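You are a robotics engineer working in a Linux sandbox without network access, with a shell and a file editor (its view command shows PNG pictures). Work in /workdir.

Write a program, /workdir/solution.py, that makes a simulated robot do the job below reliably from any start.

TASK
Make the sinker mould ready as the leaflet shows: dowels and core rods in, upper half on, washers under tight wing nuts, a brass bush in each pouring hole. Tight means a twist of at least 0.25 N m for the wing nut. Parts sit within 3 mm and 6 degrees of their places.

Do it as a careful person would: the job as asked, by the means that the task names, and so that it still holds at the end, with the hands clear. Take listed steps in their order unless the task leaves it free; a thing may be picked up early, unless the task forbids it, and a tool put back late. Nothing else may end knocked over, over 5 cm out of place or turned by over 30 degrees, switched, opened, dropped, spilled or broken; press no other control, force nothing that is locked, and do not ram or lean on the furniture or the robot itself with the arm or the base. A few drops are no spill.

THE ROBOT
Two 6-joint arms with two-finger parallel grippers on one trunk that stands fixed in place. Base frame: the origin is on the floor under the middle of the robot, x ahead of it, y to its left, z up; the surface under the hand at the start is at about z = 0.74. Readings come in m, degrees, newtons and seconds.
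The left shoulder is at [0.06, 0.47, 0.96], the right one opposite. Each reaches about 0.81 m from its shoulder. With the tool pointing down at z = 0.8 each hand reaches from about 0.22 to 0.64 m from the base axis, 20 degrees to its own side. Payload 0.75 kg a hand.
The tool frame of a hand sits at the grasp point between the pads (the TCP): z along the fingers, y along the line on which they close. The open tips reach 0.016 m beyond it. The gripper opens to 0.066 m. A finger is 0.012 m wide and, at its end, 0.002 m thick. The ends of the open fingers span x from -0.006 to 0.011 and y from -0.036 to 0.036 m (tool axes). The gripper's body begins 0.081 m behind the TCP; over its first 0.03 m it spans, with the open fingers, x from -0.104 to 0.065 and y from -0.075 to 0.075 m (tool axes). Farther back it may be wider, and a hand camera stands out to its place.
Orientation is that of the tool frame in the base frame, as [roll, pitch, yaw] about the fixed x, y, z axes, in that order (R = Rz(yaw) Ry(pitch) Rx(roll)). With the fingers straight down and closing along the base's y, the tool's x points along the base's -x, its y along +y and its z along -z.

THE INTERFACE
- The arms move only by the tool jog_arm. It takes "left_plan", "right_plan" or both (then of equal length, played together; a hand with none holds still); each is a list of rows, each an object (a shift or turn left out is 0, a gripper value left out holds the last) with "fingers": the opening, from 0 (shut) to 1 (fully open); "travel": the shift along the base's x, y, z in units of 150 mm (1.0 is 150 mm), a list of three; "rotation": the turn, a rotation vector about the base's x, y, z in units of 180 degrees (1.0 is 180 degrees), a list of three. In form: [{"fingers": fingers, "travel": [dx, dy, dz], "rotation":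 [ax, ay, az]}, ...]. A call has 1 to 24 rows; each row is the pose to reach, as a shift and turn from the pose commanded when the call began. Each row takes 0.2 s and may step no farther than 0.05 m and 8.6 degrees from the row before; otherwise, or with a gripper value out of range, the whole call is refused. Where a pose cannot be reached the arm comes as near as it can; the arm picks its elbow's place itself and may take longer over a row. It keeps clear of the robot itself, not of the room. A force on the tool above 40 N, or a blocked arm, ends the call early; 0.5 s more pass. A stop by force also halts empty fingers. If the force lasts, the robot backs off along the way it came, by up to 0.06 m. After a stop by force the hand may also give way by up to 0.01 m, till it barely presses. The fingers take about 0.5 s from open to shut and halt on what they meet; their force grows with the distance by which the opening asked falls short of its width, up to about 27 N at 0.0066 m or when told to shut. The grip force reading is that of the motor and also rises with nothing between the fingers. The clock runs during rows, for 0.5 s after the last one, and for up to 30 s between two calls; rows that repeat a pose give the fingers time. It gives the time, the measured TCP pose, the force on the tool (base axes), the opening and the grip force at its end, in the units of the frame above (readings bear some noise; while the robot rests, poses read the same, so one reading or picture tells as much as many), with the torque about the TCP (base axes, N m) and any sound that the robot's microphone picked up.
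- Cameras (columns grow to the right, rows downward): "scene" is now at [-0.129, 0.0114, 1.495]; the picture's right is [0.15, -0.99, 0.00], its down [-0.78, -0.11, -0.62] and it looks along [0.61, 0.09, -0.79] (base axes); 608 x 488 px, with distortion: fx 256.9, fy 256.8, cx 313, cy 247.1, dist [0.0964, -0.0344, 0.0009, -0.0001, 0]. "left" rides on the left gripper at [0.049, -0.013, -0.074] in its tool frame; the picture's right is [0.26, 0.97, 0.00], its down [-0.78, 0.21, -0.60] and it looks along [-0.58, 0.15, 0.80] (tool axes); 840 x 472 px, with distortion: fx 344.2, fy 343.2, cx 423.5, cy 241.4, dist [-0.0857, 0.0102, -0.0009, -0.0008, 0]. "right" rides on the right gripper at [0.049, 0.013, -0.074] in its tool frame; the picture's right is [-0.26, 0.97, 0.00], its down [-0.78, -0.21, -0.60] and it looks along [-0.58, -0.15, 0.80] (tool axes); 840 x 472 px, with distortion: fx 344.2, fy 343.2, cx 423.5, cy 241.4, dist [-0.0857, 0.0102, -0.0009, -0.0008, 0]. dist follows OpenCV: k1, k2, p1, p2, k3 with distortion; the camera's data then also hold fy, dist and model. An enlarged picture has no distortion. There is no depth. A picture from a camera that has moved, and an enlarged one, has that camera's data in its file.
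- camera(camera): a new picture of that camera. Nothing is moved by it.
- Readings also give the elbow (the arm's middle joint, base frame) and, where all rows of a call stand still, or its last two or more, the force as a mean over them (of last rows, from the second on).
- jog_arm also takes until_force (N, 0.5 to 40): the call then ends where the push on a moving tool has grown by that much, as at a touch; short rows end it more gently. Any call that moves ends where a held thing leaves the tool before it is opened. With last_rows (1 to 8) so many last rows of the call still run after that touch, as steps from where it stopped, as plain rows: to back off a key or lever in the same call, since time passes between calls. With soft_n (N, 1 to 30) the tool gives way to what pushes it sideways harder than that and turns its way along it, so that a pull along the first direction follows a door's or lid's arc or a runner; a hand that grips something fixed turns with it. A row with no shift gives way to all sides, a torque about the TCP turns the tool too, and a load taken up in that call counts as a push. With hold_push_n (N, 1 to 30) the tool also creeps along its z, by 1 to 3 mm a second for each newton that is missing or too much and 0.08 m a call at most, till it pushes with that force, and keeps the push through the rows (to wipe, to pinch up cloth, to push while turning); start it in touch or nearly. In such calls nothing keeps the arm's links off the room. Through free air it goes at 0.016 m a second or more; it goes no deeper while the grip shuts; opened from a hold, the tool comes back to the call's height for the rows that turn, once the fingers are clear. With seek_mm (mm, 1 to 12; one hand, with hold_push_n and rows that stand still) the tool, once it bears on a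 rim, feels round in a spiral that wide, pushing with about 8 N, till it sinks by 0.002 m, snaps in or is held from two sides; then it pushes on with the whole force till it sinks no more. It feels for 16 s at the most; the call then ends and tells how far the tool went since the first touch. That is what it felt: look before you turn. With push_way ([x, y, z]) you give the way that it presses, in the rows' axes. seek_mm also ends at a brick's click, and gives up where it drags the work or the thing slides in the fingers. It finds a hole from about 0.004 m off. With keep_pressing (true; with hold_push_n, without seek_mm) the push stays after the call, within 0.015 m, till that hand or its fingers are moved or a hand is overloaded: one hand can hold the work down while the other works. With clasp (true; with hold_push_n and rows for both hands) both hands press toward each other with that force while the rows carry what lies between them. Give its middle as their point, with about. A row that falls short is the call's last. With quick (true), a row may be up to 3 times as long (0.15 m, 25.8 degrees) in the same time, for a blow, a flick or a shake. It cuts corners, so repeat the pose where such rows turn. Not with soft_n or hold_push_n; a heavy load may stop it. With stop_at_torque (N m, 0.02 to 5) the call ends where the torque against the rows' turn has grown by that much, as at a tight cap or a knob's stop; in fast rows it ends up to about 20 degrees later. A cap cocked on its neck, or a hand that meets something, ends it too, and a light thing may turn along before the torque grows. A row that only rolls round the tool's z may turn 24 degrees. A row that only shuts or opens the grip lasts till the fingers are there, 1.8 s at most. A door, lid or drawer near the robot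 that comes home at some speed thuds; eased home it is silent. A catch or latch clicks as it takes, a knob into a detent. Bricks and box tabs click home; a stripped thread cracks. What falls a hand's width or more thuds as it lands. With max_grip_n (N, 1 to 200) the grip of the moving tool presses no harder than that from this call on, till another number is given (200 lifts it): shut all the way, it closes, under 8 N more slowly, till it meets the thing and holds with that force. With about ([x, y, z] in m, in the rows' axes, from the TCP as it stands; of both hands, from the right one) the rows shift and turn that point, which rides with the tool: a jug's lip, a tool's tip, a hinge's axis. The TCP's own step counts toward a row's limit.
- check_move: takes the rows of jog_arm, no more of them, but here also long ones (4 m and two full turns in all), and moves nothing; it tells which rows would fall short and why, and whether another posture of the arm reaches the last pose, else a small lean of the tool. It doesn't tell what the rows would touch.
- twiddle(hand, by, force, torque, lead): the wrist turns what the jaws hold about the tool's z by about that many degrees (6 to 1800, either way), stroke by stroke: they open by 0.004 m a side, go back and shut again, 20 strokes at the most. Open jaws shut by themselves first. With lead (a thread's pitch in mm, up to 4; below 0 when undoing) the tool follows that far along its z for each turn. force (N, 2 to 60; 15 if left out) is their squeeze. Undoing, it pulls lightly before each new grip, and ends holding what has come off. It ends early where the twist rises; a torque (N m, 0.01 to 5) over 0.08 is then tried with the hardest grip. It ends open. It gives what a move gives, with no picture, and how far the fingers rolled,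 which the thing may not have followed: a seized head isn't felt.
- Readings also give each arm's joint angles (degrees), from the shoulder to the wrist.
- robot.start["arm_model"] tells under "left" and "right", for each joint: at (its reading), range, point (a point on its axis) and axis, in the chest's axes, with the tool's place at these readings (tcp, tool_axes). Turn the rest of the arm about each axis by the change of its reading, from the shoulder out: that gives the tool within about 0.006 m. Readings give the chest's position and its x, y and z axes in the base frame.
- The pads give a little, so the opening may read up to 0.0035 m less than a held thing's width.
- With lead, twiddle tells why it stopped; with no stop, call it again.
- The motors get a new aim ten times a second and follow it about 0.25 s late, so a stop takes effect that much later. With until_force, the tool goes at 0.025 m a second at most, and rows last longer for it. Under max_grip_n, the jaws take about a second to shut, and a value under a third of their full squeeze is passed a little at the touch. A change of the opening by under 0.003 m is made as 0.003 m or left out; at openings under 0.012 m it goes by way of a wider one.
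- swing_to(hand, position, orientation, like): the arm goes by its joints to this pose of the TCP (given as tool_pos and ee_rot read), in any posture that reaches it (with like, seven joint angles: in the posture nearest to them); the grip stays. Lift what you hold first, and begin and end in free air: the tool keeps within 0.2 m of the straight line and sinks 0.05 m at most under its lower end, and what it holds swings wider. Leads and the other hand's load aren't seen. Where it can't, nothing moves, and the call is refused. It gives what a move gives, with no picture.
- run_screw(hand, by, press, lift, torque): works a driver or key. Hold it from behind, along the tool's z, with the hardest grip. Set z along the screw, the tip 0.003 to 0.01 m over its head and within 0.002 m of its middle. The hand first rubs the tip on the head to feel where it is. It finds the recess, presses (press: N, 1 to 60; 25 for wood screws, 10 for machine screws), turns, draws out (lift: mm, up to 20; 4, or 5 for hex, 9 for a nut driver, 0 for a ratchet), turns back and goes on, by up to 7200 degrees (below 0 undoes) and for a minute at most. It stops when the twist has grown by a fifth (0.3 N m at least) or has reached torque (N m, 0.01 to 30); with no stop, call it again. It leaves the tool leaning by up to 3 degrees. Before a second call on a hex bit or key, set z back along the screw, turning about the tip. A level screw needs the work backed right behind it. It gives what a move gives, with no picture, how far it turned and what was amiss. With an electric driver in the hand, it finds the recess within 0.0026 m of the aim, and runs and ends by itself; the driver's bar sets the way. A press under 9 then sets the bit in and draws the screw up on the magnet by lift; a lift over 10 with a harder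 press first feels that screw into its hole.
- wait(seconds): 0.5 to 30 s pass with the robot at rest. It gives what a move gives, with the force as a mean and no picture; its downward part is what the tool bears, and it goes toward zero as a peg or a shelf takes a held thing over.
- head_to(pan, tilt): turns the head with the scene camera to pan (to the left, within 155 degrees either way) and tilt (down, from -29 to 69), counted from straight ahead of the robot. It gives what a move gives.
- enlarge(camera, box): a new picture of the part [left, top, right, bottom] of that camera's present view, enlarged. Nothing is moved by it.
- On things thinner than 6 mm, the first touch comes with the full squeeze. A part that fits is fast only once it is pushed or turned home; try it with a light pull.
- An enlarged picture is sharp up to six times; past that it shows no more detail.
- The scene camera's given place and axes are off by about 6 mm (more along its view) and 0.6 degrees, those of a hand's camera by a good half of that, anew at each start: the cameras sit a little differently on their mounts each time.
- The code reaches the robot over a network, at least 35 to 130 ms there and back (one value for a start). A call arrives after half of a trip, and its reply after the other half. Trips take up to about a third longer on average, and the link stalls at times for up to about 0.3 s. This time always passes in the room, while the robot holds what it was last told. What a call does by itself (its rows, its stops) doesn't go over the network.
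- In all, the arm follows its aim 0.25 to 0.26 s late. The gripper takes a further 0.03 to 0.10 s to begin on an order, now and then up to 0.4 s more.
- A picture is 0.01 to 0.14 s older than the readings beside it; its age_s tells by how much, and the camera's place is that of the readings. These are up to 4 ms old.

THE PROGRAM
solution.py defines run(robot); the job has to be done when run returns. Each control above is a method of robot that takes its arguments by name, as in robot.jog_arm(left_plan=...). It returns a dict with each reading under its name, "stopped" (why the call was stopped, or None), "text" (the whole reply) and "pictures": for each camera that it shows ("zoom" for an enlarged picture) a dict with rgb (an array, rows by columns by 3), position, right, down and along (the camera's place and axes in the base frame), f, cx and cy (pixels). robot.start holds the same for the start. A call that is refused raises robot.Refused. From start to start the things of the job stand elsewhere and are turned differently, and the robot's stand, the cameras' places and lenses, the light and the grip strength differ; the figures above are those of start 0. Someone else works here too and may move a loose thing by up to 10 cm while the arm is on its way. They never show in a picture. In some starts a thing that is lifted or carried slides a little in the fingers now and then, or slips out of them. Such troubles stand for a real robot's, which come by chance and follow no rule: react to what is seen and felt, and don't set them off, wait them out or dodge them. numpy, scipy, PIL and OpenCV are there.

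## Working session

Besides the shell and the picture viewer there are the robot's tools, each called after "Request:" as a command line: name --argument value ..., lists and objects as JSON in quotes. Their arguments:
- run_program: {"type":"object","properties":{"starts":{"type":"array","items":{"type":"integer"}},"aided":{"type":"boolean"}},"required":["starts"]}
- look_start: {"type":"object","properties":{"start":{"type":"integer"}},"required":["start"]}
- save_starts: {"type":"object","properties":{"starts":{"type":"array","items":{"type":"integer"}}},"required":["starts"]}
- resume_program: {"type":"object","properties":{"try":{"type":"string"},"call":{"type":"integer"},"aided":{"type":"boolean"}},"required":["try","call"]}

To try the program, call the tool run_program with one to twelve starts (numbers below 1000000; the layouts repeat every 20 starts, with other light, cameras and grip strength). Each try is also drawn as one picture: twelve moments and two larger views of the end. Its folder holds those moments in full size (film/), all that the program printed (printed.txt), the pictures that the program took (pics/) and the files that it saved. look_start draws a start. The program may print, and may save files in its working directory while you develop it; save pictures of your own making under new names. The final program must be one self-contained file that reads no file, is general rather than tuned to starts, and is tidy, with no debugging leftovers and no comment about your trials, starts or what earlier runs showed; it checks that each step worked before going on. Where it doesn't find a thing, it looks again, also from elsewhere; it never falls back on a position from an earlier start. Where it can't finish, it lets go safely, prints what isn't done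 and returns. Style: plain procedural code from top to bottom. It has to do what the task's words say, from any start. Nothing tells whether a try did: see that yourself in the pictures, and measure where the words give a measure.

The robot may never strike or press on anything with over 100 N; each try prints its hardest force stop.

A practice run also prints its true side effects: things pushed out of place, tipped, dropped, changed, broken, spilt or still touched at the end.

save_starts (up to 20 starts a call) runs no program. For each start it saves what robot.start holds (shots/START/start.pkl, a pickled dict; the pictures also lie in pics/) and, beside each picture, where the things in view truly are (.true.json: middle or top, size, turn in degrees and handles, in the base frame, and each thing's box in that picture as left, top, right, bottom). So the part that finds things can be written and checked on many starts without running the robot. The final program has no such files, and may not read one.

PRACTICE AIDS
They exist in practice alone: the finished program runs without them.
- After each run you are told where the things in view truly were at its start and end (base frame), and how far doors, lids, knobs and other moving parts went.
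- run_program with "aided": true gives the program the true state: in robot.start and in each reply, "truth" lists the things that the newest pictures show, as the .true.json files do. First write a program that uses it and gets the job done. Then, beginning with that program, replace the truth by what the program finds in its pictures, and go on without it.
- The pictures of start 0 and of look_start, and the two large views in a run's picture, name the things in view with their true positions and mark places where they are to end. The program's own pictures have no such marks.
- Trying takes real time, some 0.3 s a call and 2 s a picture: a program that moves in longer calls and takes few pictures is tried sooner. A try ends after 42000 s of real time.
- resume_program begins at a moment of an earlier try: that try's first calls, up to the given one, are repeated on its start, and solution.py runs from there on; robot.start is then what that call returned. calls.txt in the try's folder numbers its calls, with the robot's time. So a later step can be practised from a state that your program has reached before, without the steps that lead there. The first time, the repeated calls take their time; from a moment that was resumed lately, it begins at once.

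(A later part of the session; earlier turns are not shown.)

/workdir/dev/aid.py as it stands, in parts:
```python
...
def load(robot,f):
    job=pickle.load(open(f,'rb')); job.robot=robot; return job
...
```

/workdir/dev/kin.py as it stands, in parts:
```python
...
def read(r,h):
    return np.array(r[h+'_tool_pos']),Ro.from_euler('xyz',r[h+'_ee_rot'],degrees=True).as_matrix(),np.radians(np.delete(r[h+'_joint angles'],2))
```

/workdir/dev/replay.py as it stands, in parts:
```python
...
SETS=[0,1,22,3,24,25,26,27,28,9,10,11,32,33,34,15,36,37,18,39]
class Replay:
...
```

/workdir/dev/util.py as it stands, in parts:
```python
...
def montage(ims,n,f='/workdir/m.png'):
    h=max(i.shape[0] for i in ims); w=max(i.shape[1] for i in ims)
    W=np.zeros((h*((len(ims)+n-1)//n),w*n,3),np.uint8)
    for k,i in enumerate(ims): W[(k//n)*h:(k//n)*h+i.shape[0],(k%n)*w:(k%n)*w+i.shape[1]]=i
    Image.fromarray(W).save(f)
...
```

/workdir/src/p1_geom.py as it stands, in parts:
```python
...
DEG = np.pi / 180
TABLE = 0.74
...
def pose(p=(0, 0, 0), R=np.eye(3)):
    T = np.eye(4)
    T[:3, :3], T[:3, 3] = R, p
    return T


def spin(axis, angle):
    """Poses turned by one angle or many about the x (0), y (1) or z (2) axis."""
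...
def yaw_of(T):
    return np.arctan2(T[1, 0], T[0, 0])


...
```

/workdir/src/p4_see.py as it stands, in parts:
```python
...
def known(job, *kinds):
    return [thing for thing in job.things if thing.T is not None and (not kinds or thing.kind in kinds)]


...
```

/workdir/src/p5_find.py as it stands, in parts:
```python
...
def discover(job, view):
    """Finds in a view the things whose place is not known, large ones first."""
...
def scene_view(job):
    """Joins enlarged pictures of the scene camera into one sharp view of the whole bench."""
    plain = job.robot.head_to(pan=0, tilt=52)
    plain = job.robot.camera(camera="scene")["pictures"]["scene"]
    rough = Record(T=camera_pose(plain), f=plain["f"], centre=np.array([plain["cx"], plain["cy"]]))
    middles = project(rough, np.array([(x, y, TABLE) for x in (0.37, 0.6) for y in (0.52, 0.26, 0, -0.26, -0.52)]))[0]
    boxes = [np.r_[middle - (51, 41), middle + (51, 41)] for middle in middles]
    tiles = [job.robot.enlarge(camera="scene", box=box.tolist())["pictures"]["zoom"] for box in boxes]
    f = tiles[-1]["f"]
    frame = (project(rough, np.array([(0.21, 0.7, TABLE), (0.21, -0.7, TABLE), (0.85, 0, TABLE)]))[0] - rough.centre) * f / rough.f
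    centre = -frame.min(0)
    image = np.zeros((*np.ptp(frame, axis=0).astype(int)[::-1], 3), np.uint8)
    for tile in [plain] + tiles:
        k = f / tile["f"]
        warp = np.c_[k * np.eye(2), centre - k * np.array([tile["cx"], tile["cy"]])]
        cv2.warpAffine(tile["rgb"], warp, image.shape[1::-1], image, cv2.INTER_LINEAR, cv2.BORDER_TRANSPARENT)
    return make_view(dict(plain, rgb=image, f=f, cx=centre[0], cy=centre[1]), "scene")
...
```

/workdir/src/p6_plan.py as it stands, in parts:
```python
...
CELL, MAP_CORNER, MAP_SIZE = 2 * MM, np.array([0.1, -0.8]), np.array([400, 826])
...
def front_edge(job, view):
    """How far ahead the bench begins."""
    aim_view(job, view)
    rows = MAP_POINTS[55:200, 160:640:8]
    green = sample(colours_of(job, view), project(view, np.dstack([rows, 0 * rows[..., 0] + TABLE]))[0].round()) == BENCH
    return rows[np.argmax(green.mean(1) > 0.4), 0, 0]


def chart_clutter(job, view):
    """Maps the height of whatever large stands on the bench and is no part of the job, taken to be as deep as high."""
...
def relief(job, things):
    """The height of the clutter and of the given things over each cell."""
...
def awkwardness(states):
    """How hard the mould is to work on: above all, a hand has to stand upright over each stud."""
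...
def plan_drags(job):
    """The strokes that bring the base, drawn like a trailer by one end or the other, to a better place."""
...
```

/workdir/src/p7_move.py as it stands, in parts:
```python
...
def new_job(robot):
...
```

```bash
cd /workdir; cat src/p6_plan.py src/p7_move.py
```

```text
# ---------------------------------------------------------------- room and grips

CELL, MAP_CORNER, MAP_SIZE = 2 * MM, np.array([0.1, -0.8]), np.array([400, 826])
MAP_POINTS = np.stack(np.meshgrid(*[np.arange(n) * CELL for n in MAP_SIZE], indexing="ij"), -1) + MAP_CORNER
FULL_OPENING = 66 * MM
TIP = np.array([3.1, 0, 16.7]) * MM
WORKING_REACH = 0.592
SET_DOWN_COST = 5


def cells_of(points):
    x, y = (np.clip(((points[..., i] - MAP_CORNER[i]) / CELL + 0.5).astype(int), 0, MAP_SIZE[i] - 1) for i in (0, 1))
    return x * MAP_SIZE[1] + y


def disc(radius):
    return cv2.getStructuringElement(cv2.MORPH_ELLIPSE, (2 * radius + 1, 2 * radius + 1))


def front_edge(job, view):
    """How far ahead the bench begins."""
    aim_view(job, view)
    rows = MAP_POINTS[55:200, 160:640:8]
    green = sample(colours_of(job, view), project(view, np.dstack([rows, 0 * rows[..., 0] + TABLE]))[0].round()) == BENCH
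    return rows[np.argmax(green.mean(1) > 0.4), 0, 0]


def chart_clutter(job, view):
    """Maps the height of whatever large stands on the bench and is no part of the job, taken to be as deep as high."""
    colours = colours_of(job, view)
    foreign = ((colours == WOOD) | (colours > DIM)).astype(np.uint8)
    job.front = front_edge(job, view)
    for thing in known(job):
        blank(view, foreign, FORMS[thing.kind], place_of(job, thing), 0)
    foreign = cv2.morphologyEx(cv2.morphologyEx(foreign, cv2.MORPH_CLOSE, disc(1)), cv2.MORPH_OPEN, disc(12))
    points = MAP_POINTS[::2, ::2]
    covered, heights = points[..., 0] > job.front + 0.01, np.full(points.shape[:2], TABLE, np.float32)
    for level in np.arange(0, 0.7, 0.014):
        covered &= sample(foreign, project(view, np.dstack([points, 0 * heights + TABLE + level]))[0].round()) > 0
        heights += covered * 0.55 * 0.014
    job.clutter = cv2.resize(heights, tuple(MAP_SIZE[::-1]), interpolation=cv2.INTER_NEAREST)
    job.clutter[MAP_POINTS[..., 0] < job.front] = TABLE - 2 * MM


def relief(job, things):
    """The height of the clutter and of the given things over each cell."""
    heights = job.clutter.copy()
    for thing in things:
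        for solid in FORMS[thing.kind].solids:
            corners = apply(thing.T, solid["corners"])[:, :2] - MAP_CORNER
            window = tuple(slice(max(0, int(a / CELL)), int(b / CELL) + 2) for a, b in zip(corners.min(0), corners.max(0)))
            normals = solid["normals"] @ thing.T[:3, :3].T
            room = solid["offsets"] + normals @ thing.T[:3, 3] - MAP_POINTS[window] @ normals[:, :2].T
            room += 0.6 * MM * np.linalg.norm(normals[:, :2], axis=1)
            up = normals[:, 2] > -1e-6
            top = (room[..., up] / np.maximum(normals[up, 2], 1e-6)).min(-1)
            bottom = (room[..., ~up] / normals[~up, 2]).max(-1)
            heights[window] = np.maximum(heights[window], np.where(top > bottom, top, 0))
    return heights


def room_of(job, *besides):
    """The relief of all that is not held, as it is and widened for finger tips, fingers and the gripper's body."""
    heights = relief(job, [thing for thing in known(job) if not thing.hand and thing not in besides])
    return Record(plain=heights, **{name: cv2.dilate(heights, disc(radius)).ravel()
                                    for name, radius in (("tips", 1), ("fingers", 2), ("body", 5))})


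def hand_points(opening):
    """Points on the finger tips, on the rest of the fingers and on the gripper's body, in the tool's axes."""
    def slices(levels, count):
        return np.array([(x, side * (opening / MM / 2 + y), z) for z in levels for side in (-1, 1)
                         for x in np.linspace(-1.75 - 0.38 * (16.7 - z), 8.1 + 0.26 * (16.7 - z), count)
                         for y in (0.1 * (16.7 - z), 1.7 + 0.41 * (16.7 - z))]) * MM

    body = [(x, y, z) for x, z in ((-17, -72), (19, -72), (-25, -100), (30, -100)) for y in range(-78, 79, 26)]
    body += [(x, y, z) for x, z in ((55, -71), (66, -82), (36, -85), (-104, -95), (-114, -120), (-84, -105), (-40, -87))
             for y in (-21, 0, 21)]
    body += [(x, y, -190) for x in (-40, 40) for y in (-40, 40)]
    return slices((16.7, 12, 7, 1), 3), slices((-6, -15, -25, -36, -48), 4), np.array(body) * MM


def headroom(heights, T, points):
    """How far the lowest of some points, carried by each of the poses T, stays over a relief."""
    moved = points.astype(np.float32) @ T[:, :3, :3].astype(np.float32).transpose(0, 2, 1) + T[:, None, :3, 3].astype(np.float32)
    return (moved[..., 2] - heights[cells_of(moved)]).min(1)


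def crowding(room, T, opening, width):
    """What it costs to have the open hand at the poses T; infinite where it would touch something."""
    tips, fingers, body = hand_points(opening)
    tips = np.vstack([tips, hand_points(width)[0][:24]])
    cost = np.zeros(len(T))
    for heights, points, least, ample in ((room.body, body, 3, 12), (room.tips, tips, -0.5, 1.5), (room.fingers, fingers, 0, 3)):
        free = np.flatnonzero(cost < np.inf)
        space = headroom(heights, T[free], points) / MM
        cost[free] += np.where(space < least, np.inf, 2 * np.clip((ample - space) / (ample - least), 0, 1))
    free = np.flatnonzero(cost < np.inf)
    cost[free] += 1.5 * (headroom(room.fingers, T[free], tips) < -MM) + 0.3 * (headroom(room.body, T[free], tips) < -MM)
    return cost


def strain(job, hand, T):
    """What the arm's posture costs with the tool at the poses T; infinite where it is out of reach."""
    q, reach = readings_for(job, hand, T)
    spare = np.minimum(q - JOINT_LOW, JOINT_HIGH - q)
    cost = (np.maximum(reach - 0.54, 0) / 0.035) ** 2 + (np.arccos(np.clip(-T[:, 2, 2], -1, 1)) / (32 * DEG)) ** 2
    cost += (T[:, 2, 1] / 0.2) ** 2 + (np.maximum(35 * DEG - spare[:, 4], 0) / (20 * DEG)) ** 2 + 0.1 * np.abs(q[:, 5])
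    return np.where((reach < WORKING_REACH) & (spare > 6 * DEG).all(1), cost, np.inf)


def grips_across(height, heading, width, bite, widest=180):
    """Tool poses in a part's axes that pinch it at a height on its axis, the tips bite millimetres past that point."""
    leans = np.arange(-widest, widest + (widest < 180), 5) * DEG
    poses = pose(height * MM * EZ) @ spin(2, heading * DEG) @ spin(1, leans) @ DOWN @ pose(bite * MM * EZ - TIP)
    return [Record(T=T, width=width * MM, lean=lean, opening=min(FULL_OPENING, (width + 10) * MM))
            for T, lean in zip(poses, leans)]


GRIPS = {"dowel": grips_across(9, 0, 9.7, 1.5), "rod": grips_across(-27, 0, 12.2, 2.5),
         "bush": grips_across(4, 0, 21.6, 2.5), "washer": grips_across(0, 0, 21.8, 0.7, 35),
         "upper": grips_across(2.5, 0, 52, 1.5, 30) + grips_across(2.5, 180, 52, 1.5, 30),
         "nut": grips_across(-5.3, 0, 15.3, 1.5, 35) + grips_across(4.5, 90, 38.4, 3)}
# The turns about its axis that leave a part as it was.
ALIKE = {kind: spin(2, np.arange(0, 360, step) * DEG)
         for kind, step in dict(dowel=10, bush=10, washer=10, rod=90, nut=180, upper=360).items()}
# A rod's handle that is pinched a little askew rolls square in the fingers.
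ASKEW = spin(2, np.add.outer(np.arange(0, 360, 90), [0, -10, 10, -20, 20]).ravel() * DEG)


def grip_costs(job, room, kind, places, turns=None):
    """For each place of a part, each hand and each grip: the cost of its best turn, and the part's pose so turned."""
    grips, turns = GRIPS[kind], ALIKE[kind] if turns is None else turns
    parts = np.array(places)[:, None] @ turns
    costs = np.full((len(places), 2, len(grips), len(turns)), np.inf)
    for g, grip in enumerate(grips):
        upward = parts[:, :, 2, :3] @ grip.T[:3, :3]
        place, turned = np.nonzero((upward[..., 2] < -np.cos(58 * DEG)) & (np.abs(upward[..., 1]) < np.sin(24 * DEG)))
        T = parts[place, turned] @ grip.T
        cost = np.array([strain(job, hand, T) for hand in HANDS])
        some = np.flatnonzero(cost.min(0) < np.inf)
        if len(some):
            cost[:, some] += crowding(room, T[some], grip.opening, grip.width)
        costs[place, :, g, turned] = cost.T
    return costs.min(-1), parts[np.arange(len(places))[:, None, None], costs.argmin(-1)]


def parking_places(job, room, kind, barred=None):
    """Poses in which a part can be set down on flat free ground, clear of the barred cells."""
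    form, places, dice = FORMS[kind], [], np.random.default_rng(len(job.log))
    high = cv2.dilate(room.plain if barred is None else room.plain + barred, disc(5)).ravel()
    low = cv2.erode(room.plain, disc(2)).ravel()
    spots = MAP_POINTS[::5, ::5].reshape(-1, 2)
    far = np.array([np.linalg.norm(spots - SHOULDER[hand][:2], axis=1) for hand in HANDS])
    spots = spots[np.argsort(far.max(0) + dice.uniform(0, 0.25, len(spots)) + (far.min(0) > 0.6) + (spots[:, 0] < job.front))]
    for rest in dict(rod=(90,), bush=(0, 90)).get(kind, (0,)):
        yaws = [0] if kind in ROUND and not rest else np.arange(0, 180 if kind == "nut" else 360, 15 if kind == "nut" else 30)
        for yaw in yaws:
            T = spin(2, yaw * DEG) @ spin(0, rest * DEG)
            steps = [np.linspace(a, b, int((b - a) / (6 * MM)) + 2) for a, b in zip(form.corners.min(0), form.corners.max(0))]
            foot = np.unique(apply(T, np.stack(np.meshgrid(*steps), -1).reshape(-1, 3))[:, :2].round(4), axis=0)
            cells = cells_of(spots[:1500, None] + foot)
            floor = low[cells].min(1)
            flat = np.flatnonzero((high[cells].max(1) < floor + MM) & (np.abs(floor - TABLE - 6 * MM) < 7 * MM))
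            flat = np.r_[flat[:12], dice.permutation(flat[12:])[:12]] if len(yaws) > 1 else flat[:400:3]
            places += [pose([*spots[i], floor[i] - apply(T, form.corners)[:, 2].min()]) @ T for i in flat]
    return places


def onward_costs(job, room, kind, goals, stops=(), seated=False):
    """For each hand and grip, the cost of getting a held part to a goal by way of the stops, and where it goes next."""
    costs, poses = grip_costs(job, room, kind, list(goals) + list(stops))
    if seated and kind == "nut":
        costs[:len(goals), :, [abs(grip.lean) > 0 or grip.width > 0.02 for grip in GRIPS[kind]]] = np.inf
    left = np.where(np.arange(len(costs)) < len(goals), 0, np.inf)
    for _ in range(4 if len(stops) else 0):
        onward = (costs + left[:, None, None]).min(0)
        left = np.minimum(left, (costs + onward).min((1, 2)) + SET_DOWN_COST)
    total = costs + left[:, None, None]
    best = total.argmin(0)
    return Record(cost=total.min(0), last=best < len(goals), T=np.take_along_axis(poses, best[None, ..., None, None], 0)[0])


def best_move(job, thing, onward, hands=HANDS):
    """The hand and grip with which a part is best picked up."""
    costs, poses = grip_costs(job, room_of(job, thing), thing.kind, [thing.T], ASKEW if thing.kind == "rod" else None)
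    total = costs[0] + onward.cost + np.array([[0 if hand in hands else np.inf] for hand in HANDS])
    at = np.unravel_index(total.argmin(), total.shape)
    return Record(thing=thing, cost=total[at], hand=HANDS[at[0]], grip=GRIPS[thing.kind][at[1]], onward=onward,
                  turn=inverse(thing.T) @ poses[0][at], goal=onward.T[at], last=onward.last[at])


def plan_move(job, things, goals, seated=True):
    """The first move of the cheapest way to bring one of the parts to one of the goals."""
    kind, room = things[0].kind, room_of(job, *(things if len(things) == 1 else ()))
    stops = []
    while True:
        onward = onward_costs(job, room, kind, goals, stops, seated)
        move = min((best_move(job, thing, onward) for thing in things), key=lambda move: move.cost)
        if stops or move.cost < SET_DOWN_COST + 3:
            return move
        stops = parking_places(job, room, kind)
        if not stops:
            return move


# ---------------------------------------------------------------- bringing the mould within reach

DRAG_X = 103 * MM
TRAIL = 0.27


def on_base(states, x, y):
    """Where a point of the base (metres) lies for states given as x, y and yaw."""
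    c, s = np.cos(states[..., 2]), np.sin(states[..., 2])
    return np.stack([states[..., 0] + c * x - s * y, states[..., 1] + s * x + c * y], -1)


def awkwardness(states):
    """How hard the mould is to work on: above all, a hand has to stand upright over each stud."""
    def far(hand, x):
        return np.linalg.norm(on_base(states, x * MM, BLOCK_Y * MM) - SHOULDER[hand][:2], axis=-1)

    cost = sum((np.maximum(np.minimum(far("left", x), far("right", x)) - 0.55, 0) / 0.012) ** 2 for x in STUD_X)
    cost += sum((np.maximum(far("left", x) - 0.57, 0) / 0.06) ** 2 for x in CAVITY_X[::2])
    return cost + sum((np.maximum(far("right", x) - 0.57, 0) / 0.08) ** 2 for x in (DOWEL_X[0], 0, 0, DOWEL_X[1]))


def drag_grip(T, end, lean, flip):
    """The tool's pose with the fingers on the sides of the base's block, at one of its ends."""
    return T @ pose([end * DRAG_X, BLOCK_Y * MM, 17 * MM]) @ spin(1, lean) @ spin(2, flip) @ DOWN @ pose(-TIP)


def plate_outline(states):
    x, y = np.linspace(-0.13, 0.13, 14), np.linspace(-0.055, 0.055, 7)
    return on_base(states[..., None, :], np.r_[x, x, 0 * y - 0.13, 0 * y + 0.13], np.r_[0 * x - 0.055, 0 * x + 0.055, y, y])


def free_distance(heights):
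    return cv2.distanceTransform((np.abs(heights - TABLE) < MM).astype(np.uint8), cv2.DIST_L2, 3).ravel() * CELL


def plan_drags(job):
    """The strokes that bring the base, drawn like a trailer by one end or the other, to a better place."""
    others = [thing for thing in known(job) if thing is not job.base]
    fixed = free_distance(relief(job, [thing for thing in others if thing.kind in FITTINGS]))
    loose = free_distance(relief(job, others))
    start = np.r_[job.base.T[:2, 3], yaw_of(job.base.T)]
    least = min(7 * MM, fixed[cells_of(plate_outline(start))].min())
    room = room_of(job)
    ways = np.c_[np.cos(np.arange(24) * np.pi / 12), np.sin(np.arange(24) * np.pi / 12)]
    beam, best = [(0, start, [])], (awkwardness(start), [])
    for depth in range(6):
        ahead = []
        for spent, state, strokes in beam:
            for end in (-1, 1):
                T = pose([*state[:2], TABLE]) @ spin(2, state[2])
                holds = [(hand, lean, flip) for hand in HANDS for lean in np.arange(-30, 31, 10) * DEG for flip in (0, np.pi)]
                tools = np.array([drag_grip(T, end, lean, flip) for _, lean, flip in holds])
                effort = np.r_[strain(job, "left", tools[:14]), strain(job, "right", tools[14:])]
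                effort += crowding(room, tools, FULL_OPENING, FULL_OPENING) if not depth else 0
                if effort.min() == np.inf:
                    continue
                hand, lean, flip = holds[effort.argmin()]
                wrist = apply(inverse(T) @ tools[effort.argmin()], -WRIST_TO_TCP * EZ)
                held, yaw = on_base(state, end * DRAG_X, BLOCK_Y * MM), np.full(len(ways), state[2])
                cost, trace = spent + 0.8 + 0.1 * effort.min() + 0 * yaw, []
                for step in range(1, 17):
                    yaw = yaw + end * 0.01 * (np.cos(yaw) * ways[:, 1] - np.sin(yaw) * ways[:, 0]) / TRAIL
                    states = np.c_[on_base(np.c_[held + 0.01 * step * ways, yaw], -end * DRAG_X, -BLOCK_Y * MM), yaw]
                    cells = cells_of(plate_outline(states))
                    reach = np.linalg.norm(on_base(states, *wrist[:2]) - SHOULDER[hand][:2], axis=1)
                    cost = cost + np.where((fixed[cells].min(1) < least) | (reach > WORKING_REACH), np.inf, 0.02)
                    cost += 0.4 * (loose[cells].min(1) < least)
                    trace.append(states)
                    for i in np.flatnonzero(cost < np.inf) if step > 1 else ():
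                        stroke = (hand, end, lean, flip, 0.01 * step * ways[i], trace, i, step)
                        ahead.append((cost[i], states[i], strokes + [stroke]))
        if not ahead:
            break
        states = np.array([state for _, state, _ in ahead])
        worth = np.array([spent for spent, _, _ in ahead]) + awkwardness(states)
        order = np.argsort(worth)
        best = min(best, (worth[order[0]], ahead[order[0]][2]), key=lambda way: way[0])
        unlike = np.unique(np.round(states[order] / [0.02, 0.02, 0.12]), axis=0, return_index=True)[1]
        beam = [ahead[i] for i in order[np.sort(unlike)[:60]]]
    return [Record(hand=hand, end=end, lean=lean, flip=flip, shift=shift, states=np.array(trace)[:step, i])
            for hand, end, lean, flip, shift, trace, i, step in best[1]]


def seats_of(kind):
    """Where the parts of a kind belong, in the base's axes."""
    places = {"dowel": [(x, BLOCK_Y + DOWEL_Y, BLOCK_TOP) for x in DOWEL_X],
              "rod": [(x, 4.5, BLOCK_TOP) for x in CAVITY_X],
              "upper": [(0, BLOCK_Y, UPPER_TOP - 8)],
              "washer": [(x, BLOCK_Y, UPPER_TOP + 2) for x in STUD_X],
              "nut": [(x, BLOCK_Y, UPPER_TOP + 14) for x in STUD_X],
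              "bush": [(x, BLOCK_Y, UPPER_TOP + 3.4) for x in CAVITY_X]}[kind]
    return [pose(np.array(place) * MM) @ spin(0, -np.pi / 2 * (kind == "rod")) for place in places]

# ---------------------------------------------------------------- moving

PARKED = {hand: pose([0.25, SHOULDER[hand][1], 1.05]) @ DOWN for hand in HANDS}


def send(job, hand, aims, opening=None, **options):
    """Commands the joint angles in aims one after the other."""
    arm = job.arms[hand]
    start, poses = chain(hand, arm.aim)[0], []
    for a, b in zip([arm.aim] + aims, aims):
        count = 1
        while True:
            path = [chain(hand, a + (b - a) * i / count)[0] for i in range(count + 1)]
            steps = np.array([gap(*pair) for pair in zip(path[1:], path)])
            excess = max(np.linalg.norm(steps[:, :3], axis=1).max() / 0.04, np.linalg.norm(steps[:, 3:], axis=1).max() / 0.146)
            if excess <= 1:
                break
            count = int(count * excess) + 1
        poses += path[1:]
    grip = {} if opening is None else {"fingers": float(np.clip(opening / FULL_OPENING, 0, 1))}
    while poses:
        steps = [gap(T, start) for T in poses[:20]]
        rows = [dict(travel=list(d[:3] / 0.15), rotation=list(d[3:] / np.pi), **grip) for d in steps]
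        reply = job.robot.jog_arm(**{hand + "_plan": rows}, **options)
        note_readings(job, reply)
        if reply["stopped"] or "out of reach" in reply["text"]:
            arm.aim, arm.astray = arm.q, True
            raise Trouble(f"the {hand} arm stopped: {reply['stopped'] or 'out of reach'}")
        start, poses = poses[len(steps) - 1], poses[20:]
    arm.aim = aims[-1]


def swing(job, hand, q):
    """Goes by the joints to the readings q, after which the commanded pose is known again."""
    arm = job.arms[hand]
    aim = q + yielding(hand, q, arm.load)
    T = chain(hand, aim)[0]
    angles = Rotation.from_matrix(T[:3, :3]).as_euler("xyz", degrees=True)
    like = np.insert(aim / DEG * ([1] * 6 if hand == "right" else [-1, 1, 1, -1, 1, -1]), 2, 0)
    note_readings(job, job.robot.swing_to(hand=hand, position=list(T[:3, 3]), orientation=list(angles), like=list(like)))
    arm.aim, arm.astray, arm.way = aim, False, np.zeros(6)


def follow(job, hand, path, rest=0, **options):
    """Goes through a list of joint readings, leading each joint by its sag and its friction."""
    arm = job.arms[hand]
    aims = []
    for last, q in zip([arm.q] + path, path):
        way = np.where(np.abs(q - last) > 0.02 * DEG, np.sign(q - last), arm.way)
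        if not aims and (way != arm.way)[1:3].any():
            aims.append(last + yielding(hand, last, arm.load) + 0.7 * way * FRICTION_LAG)
        arm.way = way
        aims.append(q + yielding(hand, q, arm.load) + way * FRICTION_LAG)
    send(job, hand, aims + aims[-1:] * rest, **options)


def line_to(job, hand, T, pace):
    """The joint readings along the straight way to T, about pace apart."""
    start = tool_of(job, hand)
    d = gap(T, start)
    count = int(max(np.linalg.norm(d[:3]) / pace, np.linalg.norm(d[3:]) / (6 * DEG))) + 1
    return list(solve(job, hand, np.array([nudge(start, d * (i + 1) / count) for i in range(count)])))


def glide(job, hand, T, pace=10 * MM, **options):
    follow(job, hand, line_to(job, hand, T, pace), **options)


def creep(job, hand, T, rows=2):
    """A small move to T that builds on how far each joint now trails its command."""
    arm = job.arms[hand]
    change = solve(job, hand, T) - arm.q
    way = np.where(np.abs(change) > 0.02 * DEG, np.sign(change), arm.way)
    turned = arm.q + yielding(hand, arm.q, arm.load) + 0.8 * way * FRICTION_LAG
    start = np.where(way == arm.way, arm.aim, turned)
    arm.way = way
    send(job, hand, [start + change * (i + 1) / rows for i in range(rows)])


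def set_jaws(job, hand, opening, **options):
    send(job, hand, [job.arms[hand].aim], opening, **options)


def new_job(robot):
    job = Record(robot=robot, arms={}, things=[], green={}, log=[], front=0.22, error=np.zeros(FIRST_THING))
    for kind in FITTINGS + tuple(kind for kind, count in PARTS.items() for _ in range(count)):
        first = FIRST_THING + 6 * len(job.things)
        job.things.append(Record(kind=kind, T=None, hand=None, slot=slice(first, first + 6)))
    job.base = job.things[0]
    job.P = np.zeros((job.things[-1].slot.stop,) * 2)
    job.P[SCENE, SCENE] = doubt(6, 0.55)
    for hand in HANDS:
        read = read_pose(robot.start, hand)
        job.arms[hand] = Record(read=read, mount=inverse(read) @ camera_pose(robot.start["pictures"][hand]),
                                         held=None, load=0, astray=True)
        job.P[ZEROS[hand], ZEROS[hand]] = np.diag(np.array([0.8, 0.4, 0.4, 2.6, 2.6, 2.6]) * DEG) ** 2
        job.P[STAND[hand], STAND[hand]] = doubt(np.array([9, 3, 2]), np.array([0.3, 0.4, 0.05]))
        job.P[LOCAL[hand], LOCAL[hand]] = LOCAL_DOUBT
        job.P[MOUNT[hand], MOUNT[hand]] = doubt(np.array([3, 3.2, 4.5]), 0.3)
    note_readings(job, robot.start)
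    return job
```

```bash
cd /workdir; cat dev/aid.py dev/replay.py dev/t1.py dev/all.sh dev/mk.sh dev/logwrap.py dev/e2.py dev/util.py
```

```text
# ---- practice helpers
np.set_printoptions(precision=2,suppress=True,linewidth=200)
import pickle,time
U6=np.repeat([1e3,1/DEG],3)
NAMES={'sinker mould base':'base','core rod':'rod','brass sprue bush':'bush','upper mould half':'upper','steel dowel':'dowel','thick washer':'washer'}
def from_truth(job,truth):
    for t in truth:
        k=NAMES.get(t['name'])
        if not k or t['tilt']>1: continue
        T=pose(t['centre'])@spin(2,t['yaw']*DEG)
        if k=='base': T[2,3]=TABLE
        if k=='rod': T=T@spin(0,-np.pi/2)
        th=[x for x in job.things if x.kind==k and x.T is None][0]
        believe(job,th,T,doubt(np.array([.5,.5,.01 if k=='base' else .4]),np.array([.01,.01,.5]) if k=='base' else .5))
    T=max(known(job,'washer'),key=lambda b:b.T[1,3]).T; c=apply(T,[.09,.065,0]);c[2]=TABLE
    believe(job,job.things[1],pose(c,T[:3,:3]),doubt(np.array([1,1,.01]),np.array([.01,.01,.7])))
    T=[b for b in known(job,'bush') if abs(b.T[2,3]-.765)<.0006][0].T
    c=apply(T,[round((T[1,3]-c[1]-.59)/.046)*.046,-.065,0]);c[2]=TABLE
    believe(job,job.things[2],pose(c,T[:3,:3]),doubt(np.array([2,2,.01]),np.array([.01,.01,1])))
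def ori(p,yaw=0,tilt=0): return pose(p)@spin(2,yaw*DEG)@spin(1,tilt*DEG)@DOWN
def save(job,name):
    r=job.robot; job.robot=None; pickle.dump(job,open(name+'.pkl','wb')); job.robot=r
    print('SAVED',name,'call',getattr(r,'_n',None))
def load(robot,f):
    job=pickle.load(open(f,'rb')); job.robot=robot; return job
def overlay(job,view,name):
    aim_view(job,view); im=(255*(view.smooth/255)**.7).astype(np.uint8)
    for th in known(job)+(fingers_of(job,view.camera) if view.camera!='scene' else []):
        for u,v in outline(view,FORMS[th.kind],place_of(job,th),blockers_for(job,view,th))[2]: cv2.circle(im,(int(u*16),int(v*16)),8,(255,0,255),-1,cv2.LINE_AA,4)
    cv2.imwrite(name+'.jpg',im[...,::-1])
_hv=hand_view
def hand_view(job,hand):
    global LAST
    LAST=_hv(job,hand); return LAST
def snap(job,name): overlay(job,LAST,name)
def calib(job):
    for h in HANDS: swing(job,h,joints_for(h,PARKED[h])[0])
    for h in HANDS:
        s=1 if h=='left' else -1; B=job.base.T[:3,3]
        for i,(p,yaw,tilt) in enumerate([((.36,.13,.90),-s*140,0),((.40,.1,.90),-s*70,-20),((.42,.3,.88),-s*20,-30),((.42,.35,.88),s*50,15),((.40,.2,.88),s*100,0)]):
            follow(job,h,[solve(job,h,ori([p[0],s*p[1],p[2]],yaw,tilt))])
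            e0=tool_of(job,h); t=time.process_time(); look(job,h,rough=i<3); print(h,gap(tool_of(job,h),e0)*U6,round(time.process_time()-t,1)); snap(job,f'cal_{h}{i}')
        print(job.error[ZEROS[h]]/DEG,job.error[STAND[h]]*U6,job.error[MOUNT[h]]*U6)
        follow(job,h,[joints_for(h,PARKED[h])[0]])
import sys,pickle,glob,os,time; sys.path.insert(0,'/workdir'); sys.path.insert(0,'/workdir/dev')
import solution
from solution import *
from util import session,rgb,montage,load as loadpic
SETS=[0,1,22,3,24,25,26,27,28,9,10,11,32,33,34,15,36,37,18,39]
class Replay:
    def __init__(s,n):
        s.P,s.L=session(f'/workdir/data/s{n}'); s.start=dict(s.L[0][2]); s.i=0; s.truth=s.start['truth']
    def head_to(s,**k): return {}
    def nxt(s,name):
        p=s.P[s.i]; s.i+=1; rgb(p); return dict(p['read'],pictures={name:p})
    def camera(s,**k): return s.nxt('scene')
    def enlarge(s,**k): return s.nxt('zoom')
def errors(job,truth):
    out=[]
    for t in truth:
        k=NAMES.get(t['name']) or ('nut' if 'nut' in t['name'] and 'board' not in t['name'] else None)
        if not k: continue
        c=np.array(t['centre'])-(k=='base')*.03*EZ; c2=known(job,k)
        if not c2: out.append((k,np.full(3,999.),0,t['tilt'])); continue
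        th=min(c2,key=lambda x:np.linalg.norm(x.T[:3,3]-c)); tilt=np.degrees(angle_between(th.T[:3,2],EZ))
        if k=='rod': tilt=abs(tilt-90); t=dict(t,tilt=0 if t['tilt']==90 else t['tilt'])
        if k in('base','upper'): tilt+=abs((yaw_of(th.T)/DEG-t['yaw']+180)%360-180)
        out.append((k,(th.T[:3,3]-c)*1e3,tilt,t['tilt']))
    return out
from replay import *
solution.DEBUG='-v' in sys.argv
for n in [int(a) for a in sys.argv[1:] if a!='-v'] or SETS:
    r=Replay(n); job=new_job(r); t=time.time(); v=scene_view(job); discover(job,v); E=errors(job,r.truth); m=np.median([e[1] for e in E],0)
    print(n,round(time.time()-t),'missing',[x.kind for x in job.things if x.T is None],m.round(),[(k,(d-m).round().tolist(),round(a),b) for k,d,a,b in E if np.linalg.norm(d-m)>14 or abs(a-b)>20],flush=True)
    overlay(job,v,f'/tmp/ov{n}')
cd /workdir/dev; export OMP_NUM_THREADS=1; python3 $1 0 1 22 3 24 25 26 27 28 9 > /tmp/o1 2>&1 & python3 $1 10 11 32 33 34 15 36 37 18 39 > /tmp/o2 2>&1; wait; cat /tmp/o1 /tmp/o2
cd /workdir; cat src/p[1-9]_*.py dev/aid.py dev/$1.py dev/logwrap.py > solution.py; python3 -c "import solution"

class _Logged:
    def __init__(s, robot):
        s._r = robot; s.start = robot.start; s.Refused = robot.Refused; s._log = []; s._n = 0
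        s._add('start', {}, robot.start)
    def _add(s, n, k, r):
        d = {a: b for a, b in r.items() if a != 'pictures'}
        d['pictures'] = {c: {a: b for a, b in p.items() if a != 'rgb'} for c, p in r.get('pictures', {}).items()}
        s._log.append((n, k, d))
    def note(s, **k): s._log.append(('note', k, {}))
    def __getattr__(s, n):
        def f(**k):
            r = getattr(s._r, n)(**k); s._n += 1; s._add(n, k, r); return r
        return f
_run = run
def run(robot):
    import pickle, sys, traceback, contextlib
    w = _Logged(robot)
    with open('out.txt', 'w', buffering=1) as f, contextlib.redirect_stdout(f):
        try: _run(w)
        except Exception: traceback.print_exc(file=f)
        finally: pickle.dump(w._log, open('log.pkl', 'wb'))
def compliance(hand,q):
    T,points,axes=chain(hand,q); J=np.cross(axes,T[:3,3]-points).T
    return J/STIFFNESS@J.T
def drag(job,hand,end,goal,lift=8):
    arm=job.arms[hand]; B=job.base.T
    best=None
    for yaw in (0,180):
        for tilt in (0,10,-10,20,-20):
            T=B@pose([end*.103,.018,.015])@spin(2,yaw*DEG)@spin(1,tilt*DEG)@DOWN@pose([-.003,0,-.0167])
            try: q=solve(job,hand,raised(T,.06)); solve(job,hand,T)
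            except Trouble: continue
            c=abs(tilt)+abs(q[5])*5
            if best is None or c<best[0]: best=(c,T,q)
    _,T,q=best
    follow(job,hand,[solve(job,hand,raised(T,.1)),q],opening=.066); look(job,hand,job.base); 
    T=job.base.T@inverse(B)@T
    glide(job,hand,T); set_jaws(job,hand,0); print('grip',arm.opening,gap(tool_of(job,hand),T)*U6)
    T0=tool_of(job,hand); rel=inverse(T0)@job.base.T; F=np.zeros(2); c=job.base.T[:2,3].copy()
    for i in range(30):
        T=tool_of(job,hand); e=goal-T[:2,3]; d=np.linalg.norm(e)
        if d<.006: break
        e*=min(1,.012/d)
        if i==0: F=8*unit(e)
        yaw=yaw_of(T@rel)-yaw_of(T0@rel)
        D=pose(np.r_[T[:2,3]+e,T0[2,3]])@spin(2,yaw)@pose(R=T0[:3,:3])
        q=solve(job,hand,D); way=np.sign(q-arm.q); way[3:]=0
        aim=q+yielding(hand,q,0,np.r_[F,lift])+way*FRICTION_LAG
        send(job,hand,[(aim+arm.aim)/2,aim,aim])
        N=tool_of(job,hand); short=e-(N[:2,3]-T[:2,3])
        print(i,'F',F,'moved',(N[:3,3]-T[:3,3])*1e3,'rot',gap(N,T0)[3:]/DEG,'read',arm.force,round(arm.opening*1e3,1))
        F=F+0.8*np.linalg.solve(compliance(hand,q)[:2,:2],short); F*=min(1,28/np.linalg.norm(F))
    for k in range(2): send(job,hand,[arm.q+yielding(hand,arm.q,0)]*2)
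    T=tool_of(job,hand); N=T@rel
    believe(job,job.base,pose([*N[:2,3],TABLE])@spin(2,yaw_of(N)),doubt(np.array([8,8,.01]),np.array([.01,.01,4])))
    set_jaws(job,hand,.066); glide(job,hand,raised(T,.06),pace=.02)
    print('pred',job.base.T[:3,3],yaw_of(job.base.T)/DEG); f=look(job,hand,job.base)[0]; print('seen',job.base.T[:3,3]*1e3,yaw_of(job.base.T)/DEG,f.support); snap(job,'drag'+hand)
    follow(job,hand,[joints_for(hand,PARKED[hand])[0]])
def run(robot):
    job=load(robot,'/workdir/runs/011_start0/cal.pkl')
    drag(job,'left',1,np.array([.43,.115]))
    drag(job,'right',-1,np.array([.31,-.10]))
    drag(job,'left',1,np.array([.32,.11]))
import numpy as np, json, cv2, glob
from PIL import Image
def load(f):
    p=json.load(open(f.replace('.png','.json')))
    for k in ('position','right','down','along','dist'):
        if k in p: p[k]=np.array(p[k],float)
    p['rgb']=np.array(Image.open(f).convert('RGB')); return p
def proj(p,X):
    R=np.array([p['right'],p['down'],p['along']]); c=(np.atleast_2d(X)-p['position'])@R.T
    x=c[:,:2]/c[:,2:]
    if 'dist' in p:
        r2=(x**2).sum(1,keepdims=True); d=p['dist']; x=x*(1+d[0]*r2+d[1]*r2**2)
    return x*[p['f'],p.get('fy',p['f'])]+[p['cx'],p['cy']]
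def ortho(pics,x0,x1,y0,y1,res,z):
    xs=np.arange(x1,x0,-res); ys=np.arange(y1,y0,-res)
    X,Y=np.meshgrid(xs,ys,indexing='ij'); P=np.c_[X.ravel(),Y.ravel(),np.full(X.size,z)]
    out=np.zeros(X.shape+(3,),np.uint8)
    for p in pics:
        uv=proj(p,P).reshape(X.shape+(2,)).astype(np.float32)
        h,w=p['rgb'].shape[:2]
        ok=(uv[...,0]>1)&(uv[...,0]<w-2)&(uv[...,1]>1)&(uv[...,1]<h-2)
        out[ok]=cv2.remap(p['rgb'],uv[...,0],uv[...,1],cv2.INTER_LINEAR)[ok]
    return out
def montage(ims,n,f='/workdir/m.png'):
    h=max(i.shape[0] for i in ims); w=max(i.shape[1] for i in ims)
    W=np.zeros((h*((len(ims)+n-1)//n),w*n,3),np.uint8)
    for k,i in enumerate(ims): W[(k//n)*h:(k//n)*h+i.shape[0],(k%n)*w:(k%n)*w+i.shape[1]]=i
    Image.fromarray(W).save(f)
import pickle,os
def session(d):
    """list of (call name, kwargs, reply, picture or None, last readings)"""
    L=pickle.load(open(d+'/log.pkl','rb')); fs=sorted(f for f in glob.glob(d+'/pics/*.png') if not os.path.basename(f).startswith('000'))
    fs.sort(key=lambda f:int(os.path.basename(f).split('_')[0]))
    out=[];last=L[0][2];k=0
    for n,kw,r in L[1:]:
        if 'left_tool_pos' in r: last=r
        if n in('camera','enlarge'):
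            p=dict(list(r['pictures'].values())[0]); p['file']=fs[k]; k+=1; p['cam']=kw['camera']; p['read']=last; p['zoom']=n=='enlarge'; out.append(p)
    return out,L
def rgb(p):
    if 'rgb' not in p: p['rgb']=np.array(Image.open(p['file']).convert('RGB'))
    return p['rgb']
def rect(p,c,yaw,z,hx,hy,res=0.0003,grid=0.02):
    a=np.radians(yaw); u=np.arange(-hx,hx,res); v=np.arange(hy,-hy,-res); U,V=np.meshgrid(u,v)
    P=np.c_[(c[0]+U*np.cos(a)-V*np.sin(a)).ravel(),(c[1]+U*np.sin(a)+V*np.cos(a)).ravel(),np.full(U.size,z)]
    uv=proj(p,P).reshape(U.shape+(2,)).astype(np.float32)
    im=cv2.remap(rgb(p),uv[...,0],uv[...,1],cv2.INTER_CUBIC)
    im=(255*(im/255.)**0.7).astype(np.uint8)
    for x in np.arange(-10,11)*grid:
        for y in np.arange(-10,11)*grid:
            cv2.circle(im,(int(round((x+hx)/res)),int(round((hy-y)/res))),3 if x==y==0 else 1,(0,255,255),-1)
    return im
def best(P,X):
    return min(P,key=lambda p:np.abs((proj(p,X)[0]-[304,243])/[304,243]).max())
```

View /workdir/start0/pics/000_scene.png

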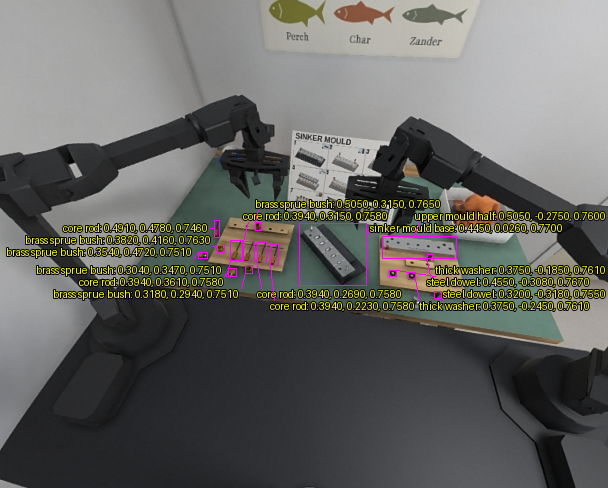

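```bash
cd /workdir; sed -i 's/    plain = job.robot.head_to(pan=0, tilt=52)/    job.robot.head_to(pan=0, tilt=52)/; /DEBUG/d' src/p5_find.py; cat > dev/t3.py <<'E'
from replay import *
for n in [int(a) for a in sys.argv[1:]] or SETS:
    r=Replay(n); job=new_job(r); t=time.time(); v=scene_view(job); job.front=front_edge(job,v); discover(job,v); chart_clutter(job,v)
    print(n,round(time.time()-t),'front',round(job.front,3),'missing',[x.kind for x in job.things if x.T is None],flush=True)
    job.robot=None; pickle.dump(job,open(f'/workdir/data/s{n}/job.pkl','wb'))
    h=relief(job,known(job)); cv2.imwrite(f'/tmp/rel{n}.png',cv2.applyColorMap((255*np.sqrt(np.clip((h-TABLE+.002)/.2,0,1))).astype(np.uint8)[::-1,::-1],cv2.COLORMAP_TURBO))
E
bash dev/mk.sh e0; bash dev/all.sh t3.py
```

```text
0 19 front 0.242 missing []
1 16 front 0.34 missing []
22 17 front 0.3 missing []
3 16 front 0.344 missing []
24 17 front 0.344 missing []
25 16 front 0.346 missing []
26 19 front 0.292 missing []
27 16 front 0.292 missing []
28 18 front 0.244 missing []
9 19 front 0.238 missing []
10 18 front 0.294 missing []
11 18 front 0.298 missing []
32 19 front 0.304 missing []
33 16 front 0.302 missing []
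34 17 front 0.294 missing []
15 17 front 0.244 missing []
36 14 front 0.334 missing []
37 17 front 0.236 missing []
18 18 front 0.244 missing []
39 16 front 0.248 missing []
```

```bash
cd /workdir/dev; python3 -c "
from replay import *
ims=[]
for n in SETS:
    im=cv2.imread(f'/tmp/rel{n}.png')[20:360,20:800][...,::-1]; im=cv2.resize(im,None,fx=.5,fy=.5,interpolation=cv2.INTER_AREA).copy(); cv2.putText(im,str(n),(3,14),0,.5,(255,255,255)); ims.append(im)
montage(ims,4)"
```

```text
(no output)
```

View /workdir/m.png

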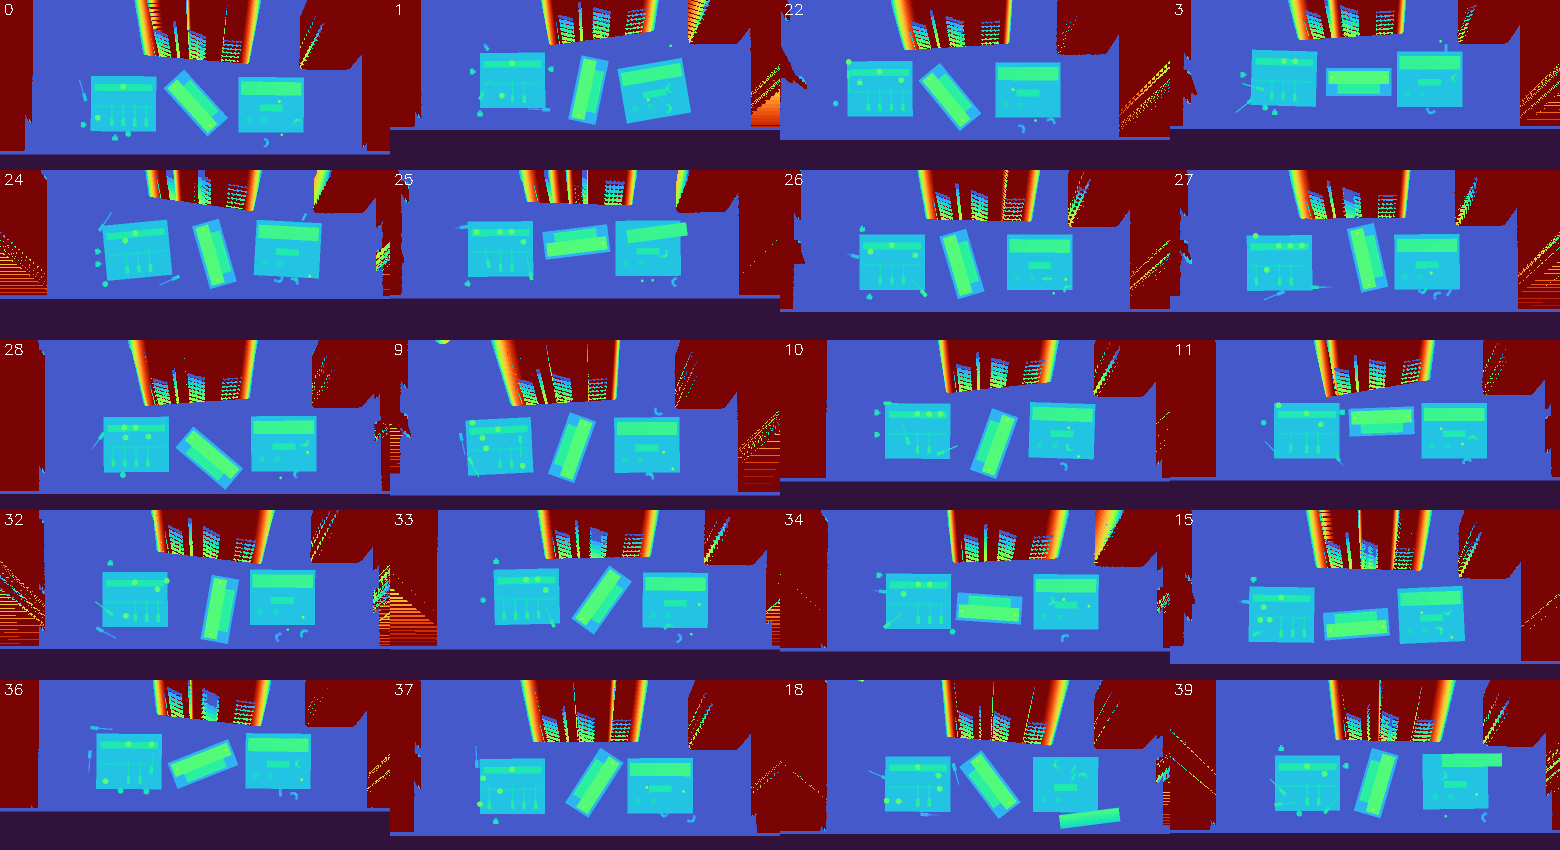

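```bash
cd /workdir; python3 - <<'E'
s=open('src/p6_plan.py').read()
s=s.replace("    job.clutter = cv2.resize(heights, tuple(MAP_SIZE[::-1]), interpolation=cv2.INTER_NEAREST)","    heights = cv2.morphologyEx(heights, cv2.MORPH_CLOSE, np.ones((1, 21)))\n    job.clutter = cv2.resize(heights, tuple(MAP_SIZE[::-1]), interpolation=cv2.INTER_NEAREST)")
s=s.replace("    job.front = front_edge(job, view)\n    for thing in known(job):\n        blank","    for thing in known(job):\n        blank")
open('src/p6_plan.py','w').write(s)
E
cat > dev/t4.py <<'E'
from replay import *
for n in [int(a) for a in sys.argv[1:]] or SETS:
    job=pickle.load(open(f'/workdir/data/s{n}/job.pkl','rb'))
    job.clutter=np.where(job.clutter<TABLE-.001,job.clutter,cv2.morphologyEx(job.clutter,cv2.MORPH_CLOSE,np.ones((1,41))))
    t=time.time(); st=np.r_[job.base.T[:2,3],yaw_of(job.base.T)]; D=plan_drags(job)
    end=D[-1].states[-1] if D else st
    print(n,round(time.time()-t,1),'s',st*[1,1,1/DEG],round(float(awkwardness(st)),1),'->',end*[1,1,1/DEG],round(float(awkwardness(end)),1),[(d.hand[0],d.end,round(np.linalg.norm(d.shift)*100)) for d in D],flush=True)
    job.base.T=pose([*end[:2],TABLE])@spin(2,end[2]); pickle.dump(job,open(f'/workdir/data/s{n}/job2.pkl','wb'))
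E
bash dev/mk.sh e0; bash dev/all.sh t4.py
```

```text
0 3.9 s [ 0.45  0.03 42.2 ] 10.0 -> [ 0.36  0.01 61.83] 1.1 [('l', 1, 12)]
1 3.0 s [  0.5    0.02 -11.85] 193.6 -> [ 0.49  0.07 30.01] 34.1 [('l', -1, 7), ('l', 1, 10), ('l', -1, 9), ('l', 1, 4), ('l', -1, 4), ('l', 1, 3)]
22 4.0 s [ 0.47  0.13 39.34] 19.0 -> [ 0.38  0.08 96.22] 3.8 [('l', -1, 7), ('l', 1, 12), ('l', 1, 10)]
3 3.2 s [  0.53   0.06 -89.95] 88.6 -> [  0.41   0.04 -87.94] 4.9 [('r', 1, 9), ('l', -1, 10)]
24 2.7 s [ 0.52 -0.05 16.1 ] 243.2 -> [ 0.44 -0.02 75.01] 3.5 [('r', -1, 8), ('r', 1, 7), ('r', -1, 2), ('r', 1, 5), ('r', -1, 2), ('r', 1, 7)]
25 3.5 s [ 0.57  0.07 96.96] 112.9 -> [ 0.41  0.05 89.73] 3.5 [('l', 1, 11), ('l', -1, 14)]
26 4.1 s [ 0.48  0.08 16.47] 48.3 -> [ 0.35  0.04 89.97] 1.3 [('l', 1, 7), ('l', -1, 10), ('l', 1, 9), ('l', 1, 11)]
27 4.0 s [ 0.51  0.02 12.9 ] 135.3 -> [ 0.43  0.04 43.11] 5.0 [('l', -1, 5), ('l', 1, 12), ('l', -1, 11)]
28 4.2 s [   0.39   -0.03 -130.18] 14.2 -> [  0.31  -0.01 -88.88] 0.8 [('r', 1, 4), ('r', -1, 16)]
9 3.7 s [  0.43   0.08 160.41] 58.1 -> [  0.36   0.06 120.81] 1.0 [('l', 1, 5), ('l', -1, 13), ('l', -1, 2)]
10 3.8 s [  0.44  -0.05 160.13] 29.2 -> [  0.41  -0.02 119.95] 3.2 [('r', 1, 6), ('r', -1, 6), ('l', 1, 4), ('r', -1, 5)]
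11 3.5 s [  0.53  -0.04 -87.82] 80.3 -> [  0.36  -0.02 -90.27] 1.9 [('l', -1, 13), ('r', 1, 3), ('r', 1, 11)]
32 3.3 s [  0.46  -0.07 -10.07] 75.5 -> [ 0.37 -0.   88.79] 1.1 [('r', -1, 8), ('r', 1, 15), ('r', -1, 3), ('r', 1, 6), ('r', -1, 4), ('l', 1, 14)]
33 3.5 s [  0.5   -0.04 -35.63] 99.9 -> [  0.44  -0.07 -36.  ] 23.7 [('l', -1, 9), ('r', 1, 3), ('r', -1, 5), ('l', -1, 3), ('r', 1, 2)]
34 4.1 s [ 0.47 -0.03 86.05] 5.9 -> [ 0.41 -0.04 67.47] 2.3 [('r', -1, 9)]
15 4.2 s [ 0.4   0.07 94.5 ] 3.5 -> [  0.37   0.04 108.46] 1.0 [('l', 1, 7)]
36 1.8 s [  0.52  -0.   -68.44] 79.1 -> [  0.46  -0.03 -51.39] 33.5 [('l', -1, 2), ('l', -1, 8), ('l', -1, 5), ('l', -1, 9), ('l', -1, 2), ('l', -1, 11)]
37 3.8 s [  0.45  -0.01 147.26] 29.2 -> [  0.36   0.03 125.98] 0.5 [('l', 1, 8), ('l', -1, 7)]
18 4.2 s [   0.44   -0.03 -142.89] 82.5 -> [   0.36   -0.02 -116.  ] 1.7 [('r', 1, 5), ('r', -1, 11)]
39 4.1 s [  0.45  -0.01 163.81] 53.5 -> [  0.39   0.   137.34] 1.4 [('r', -1, 9), ('r', 1, 10)]
```

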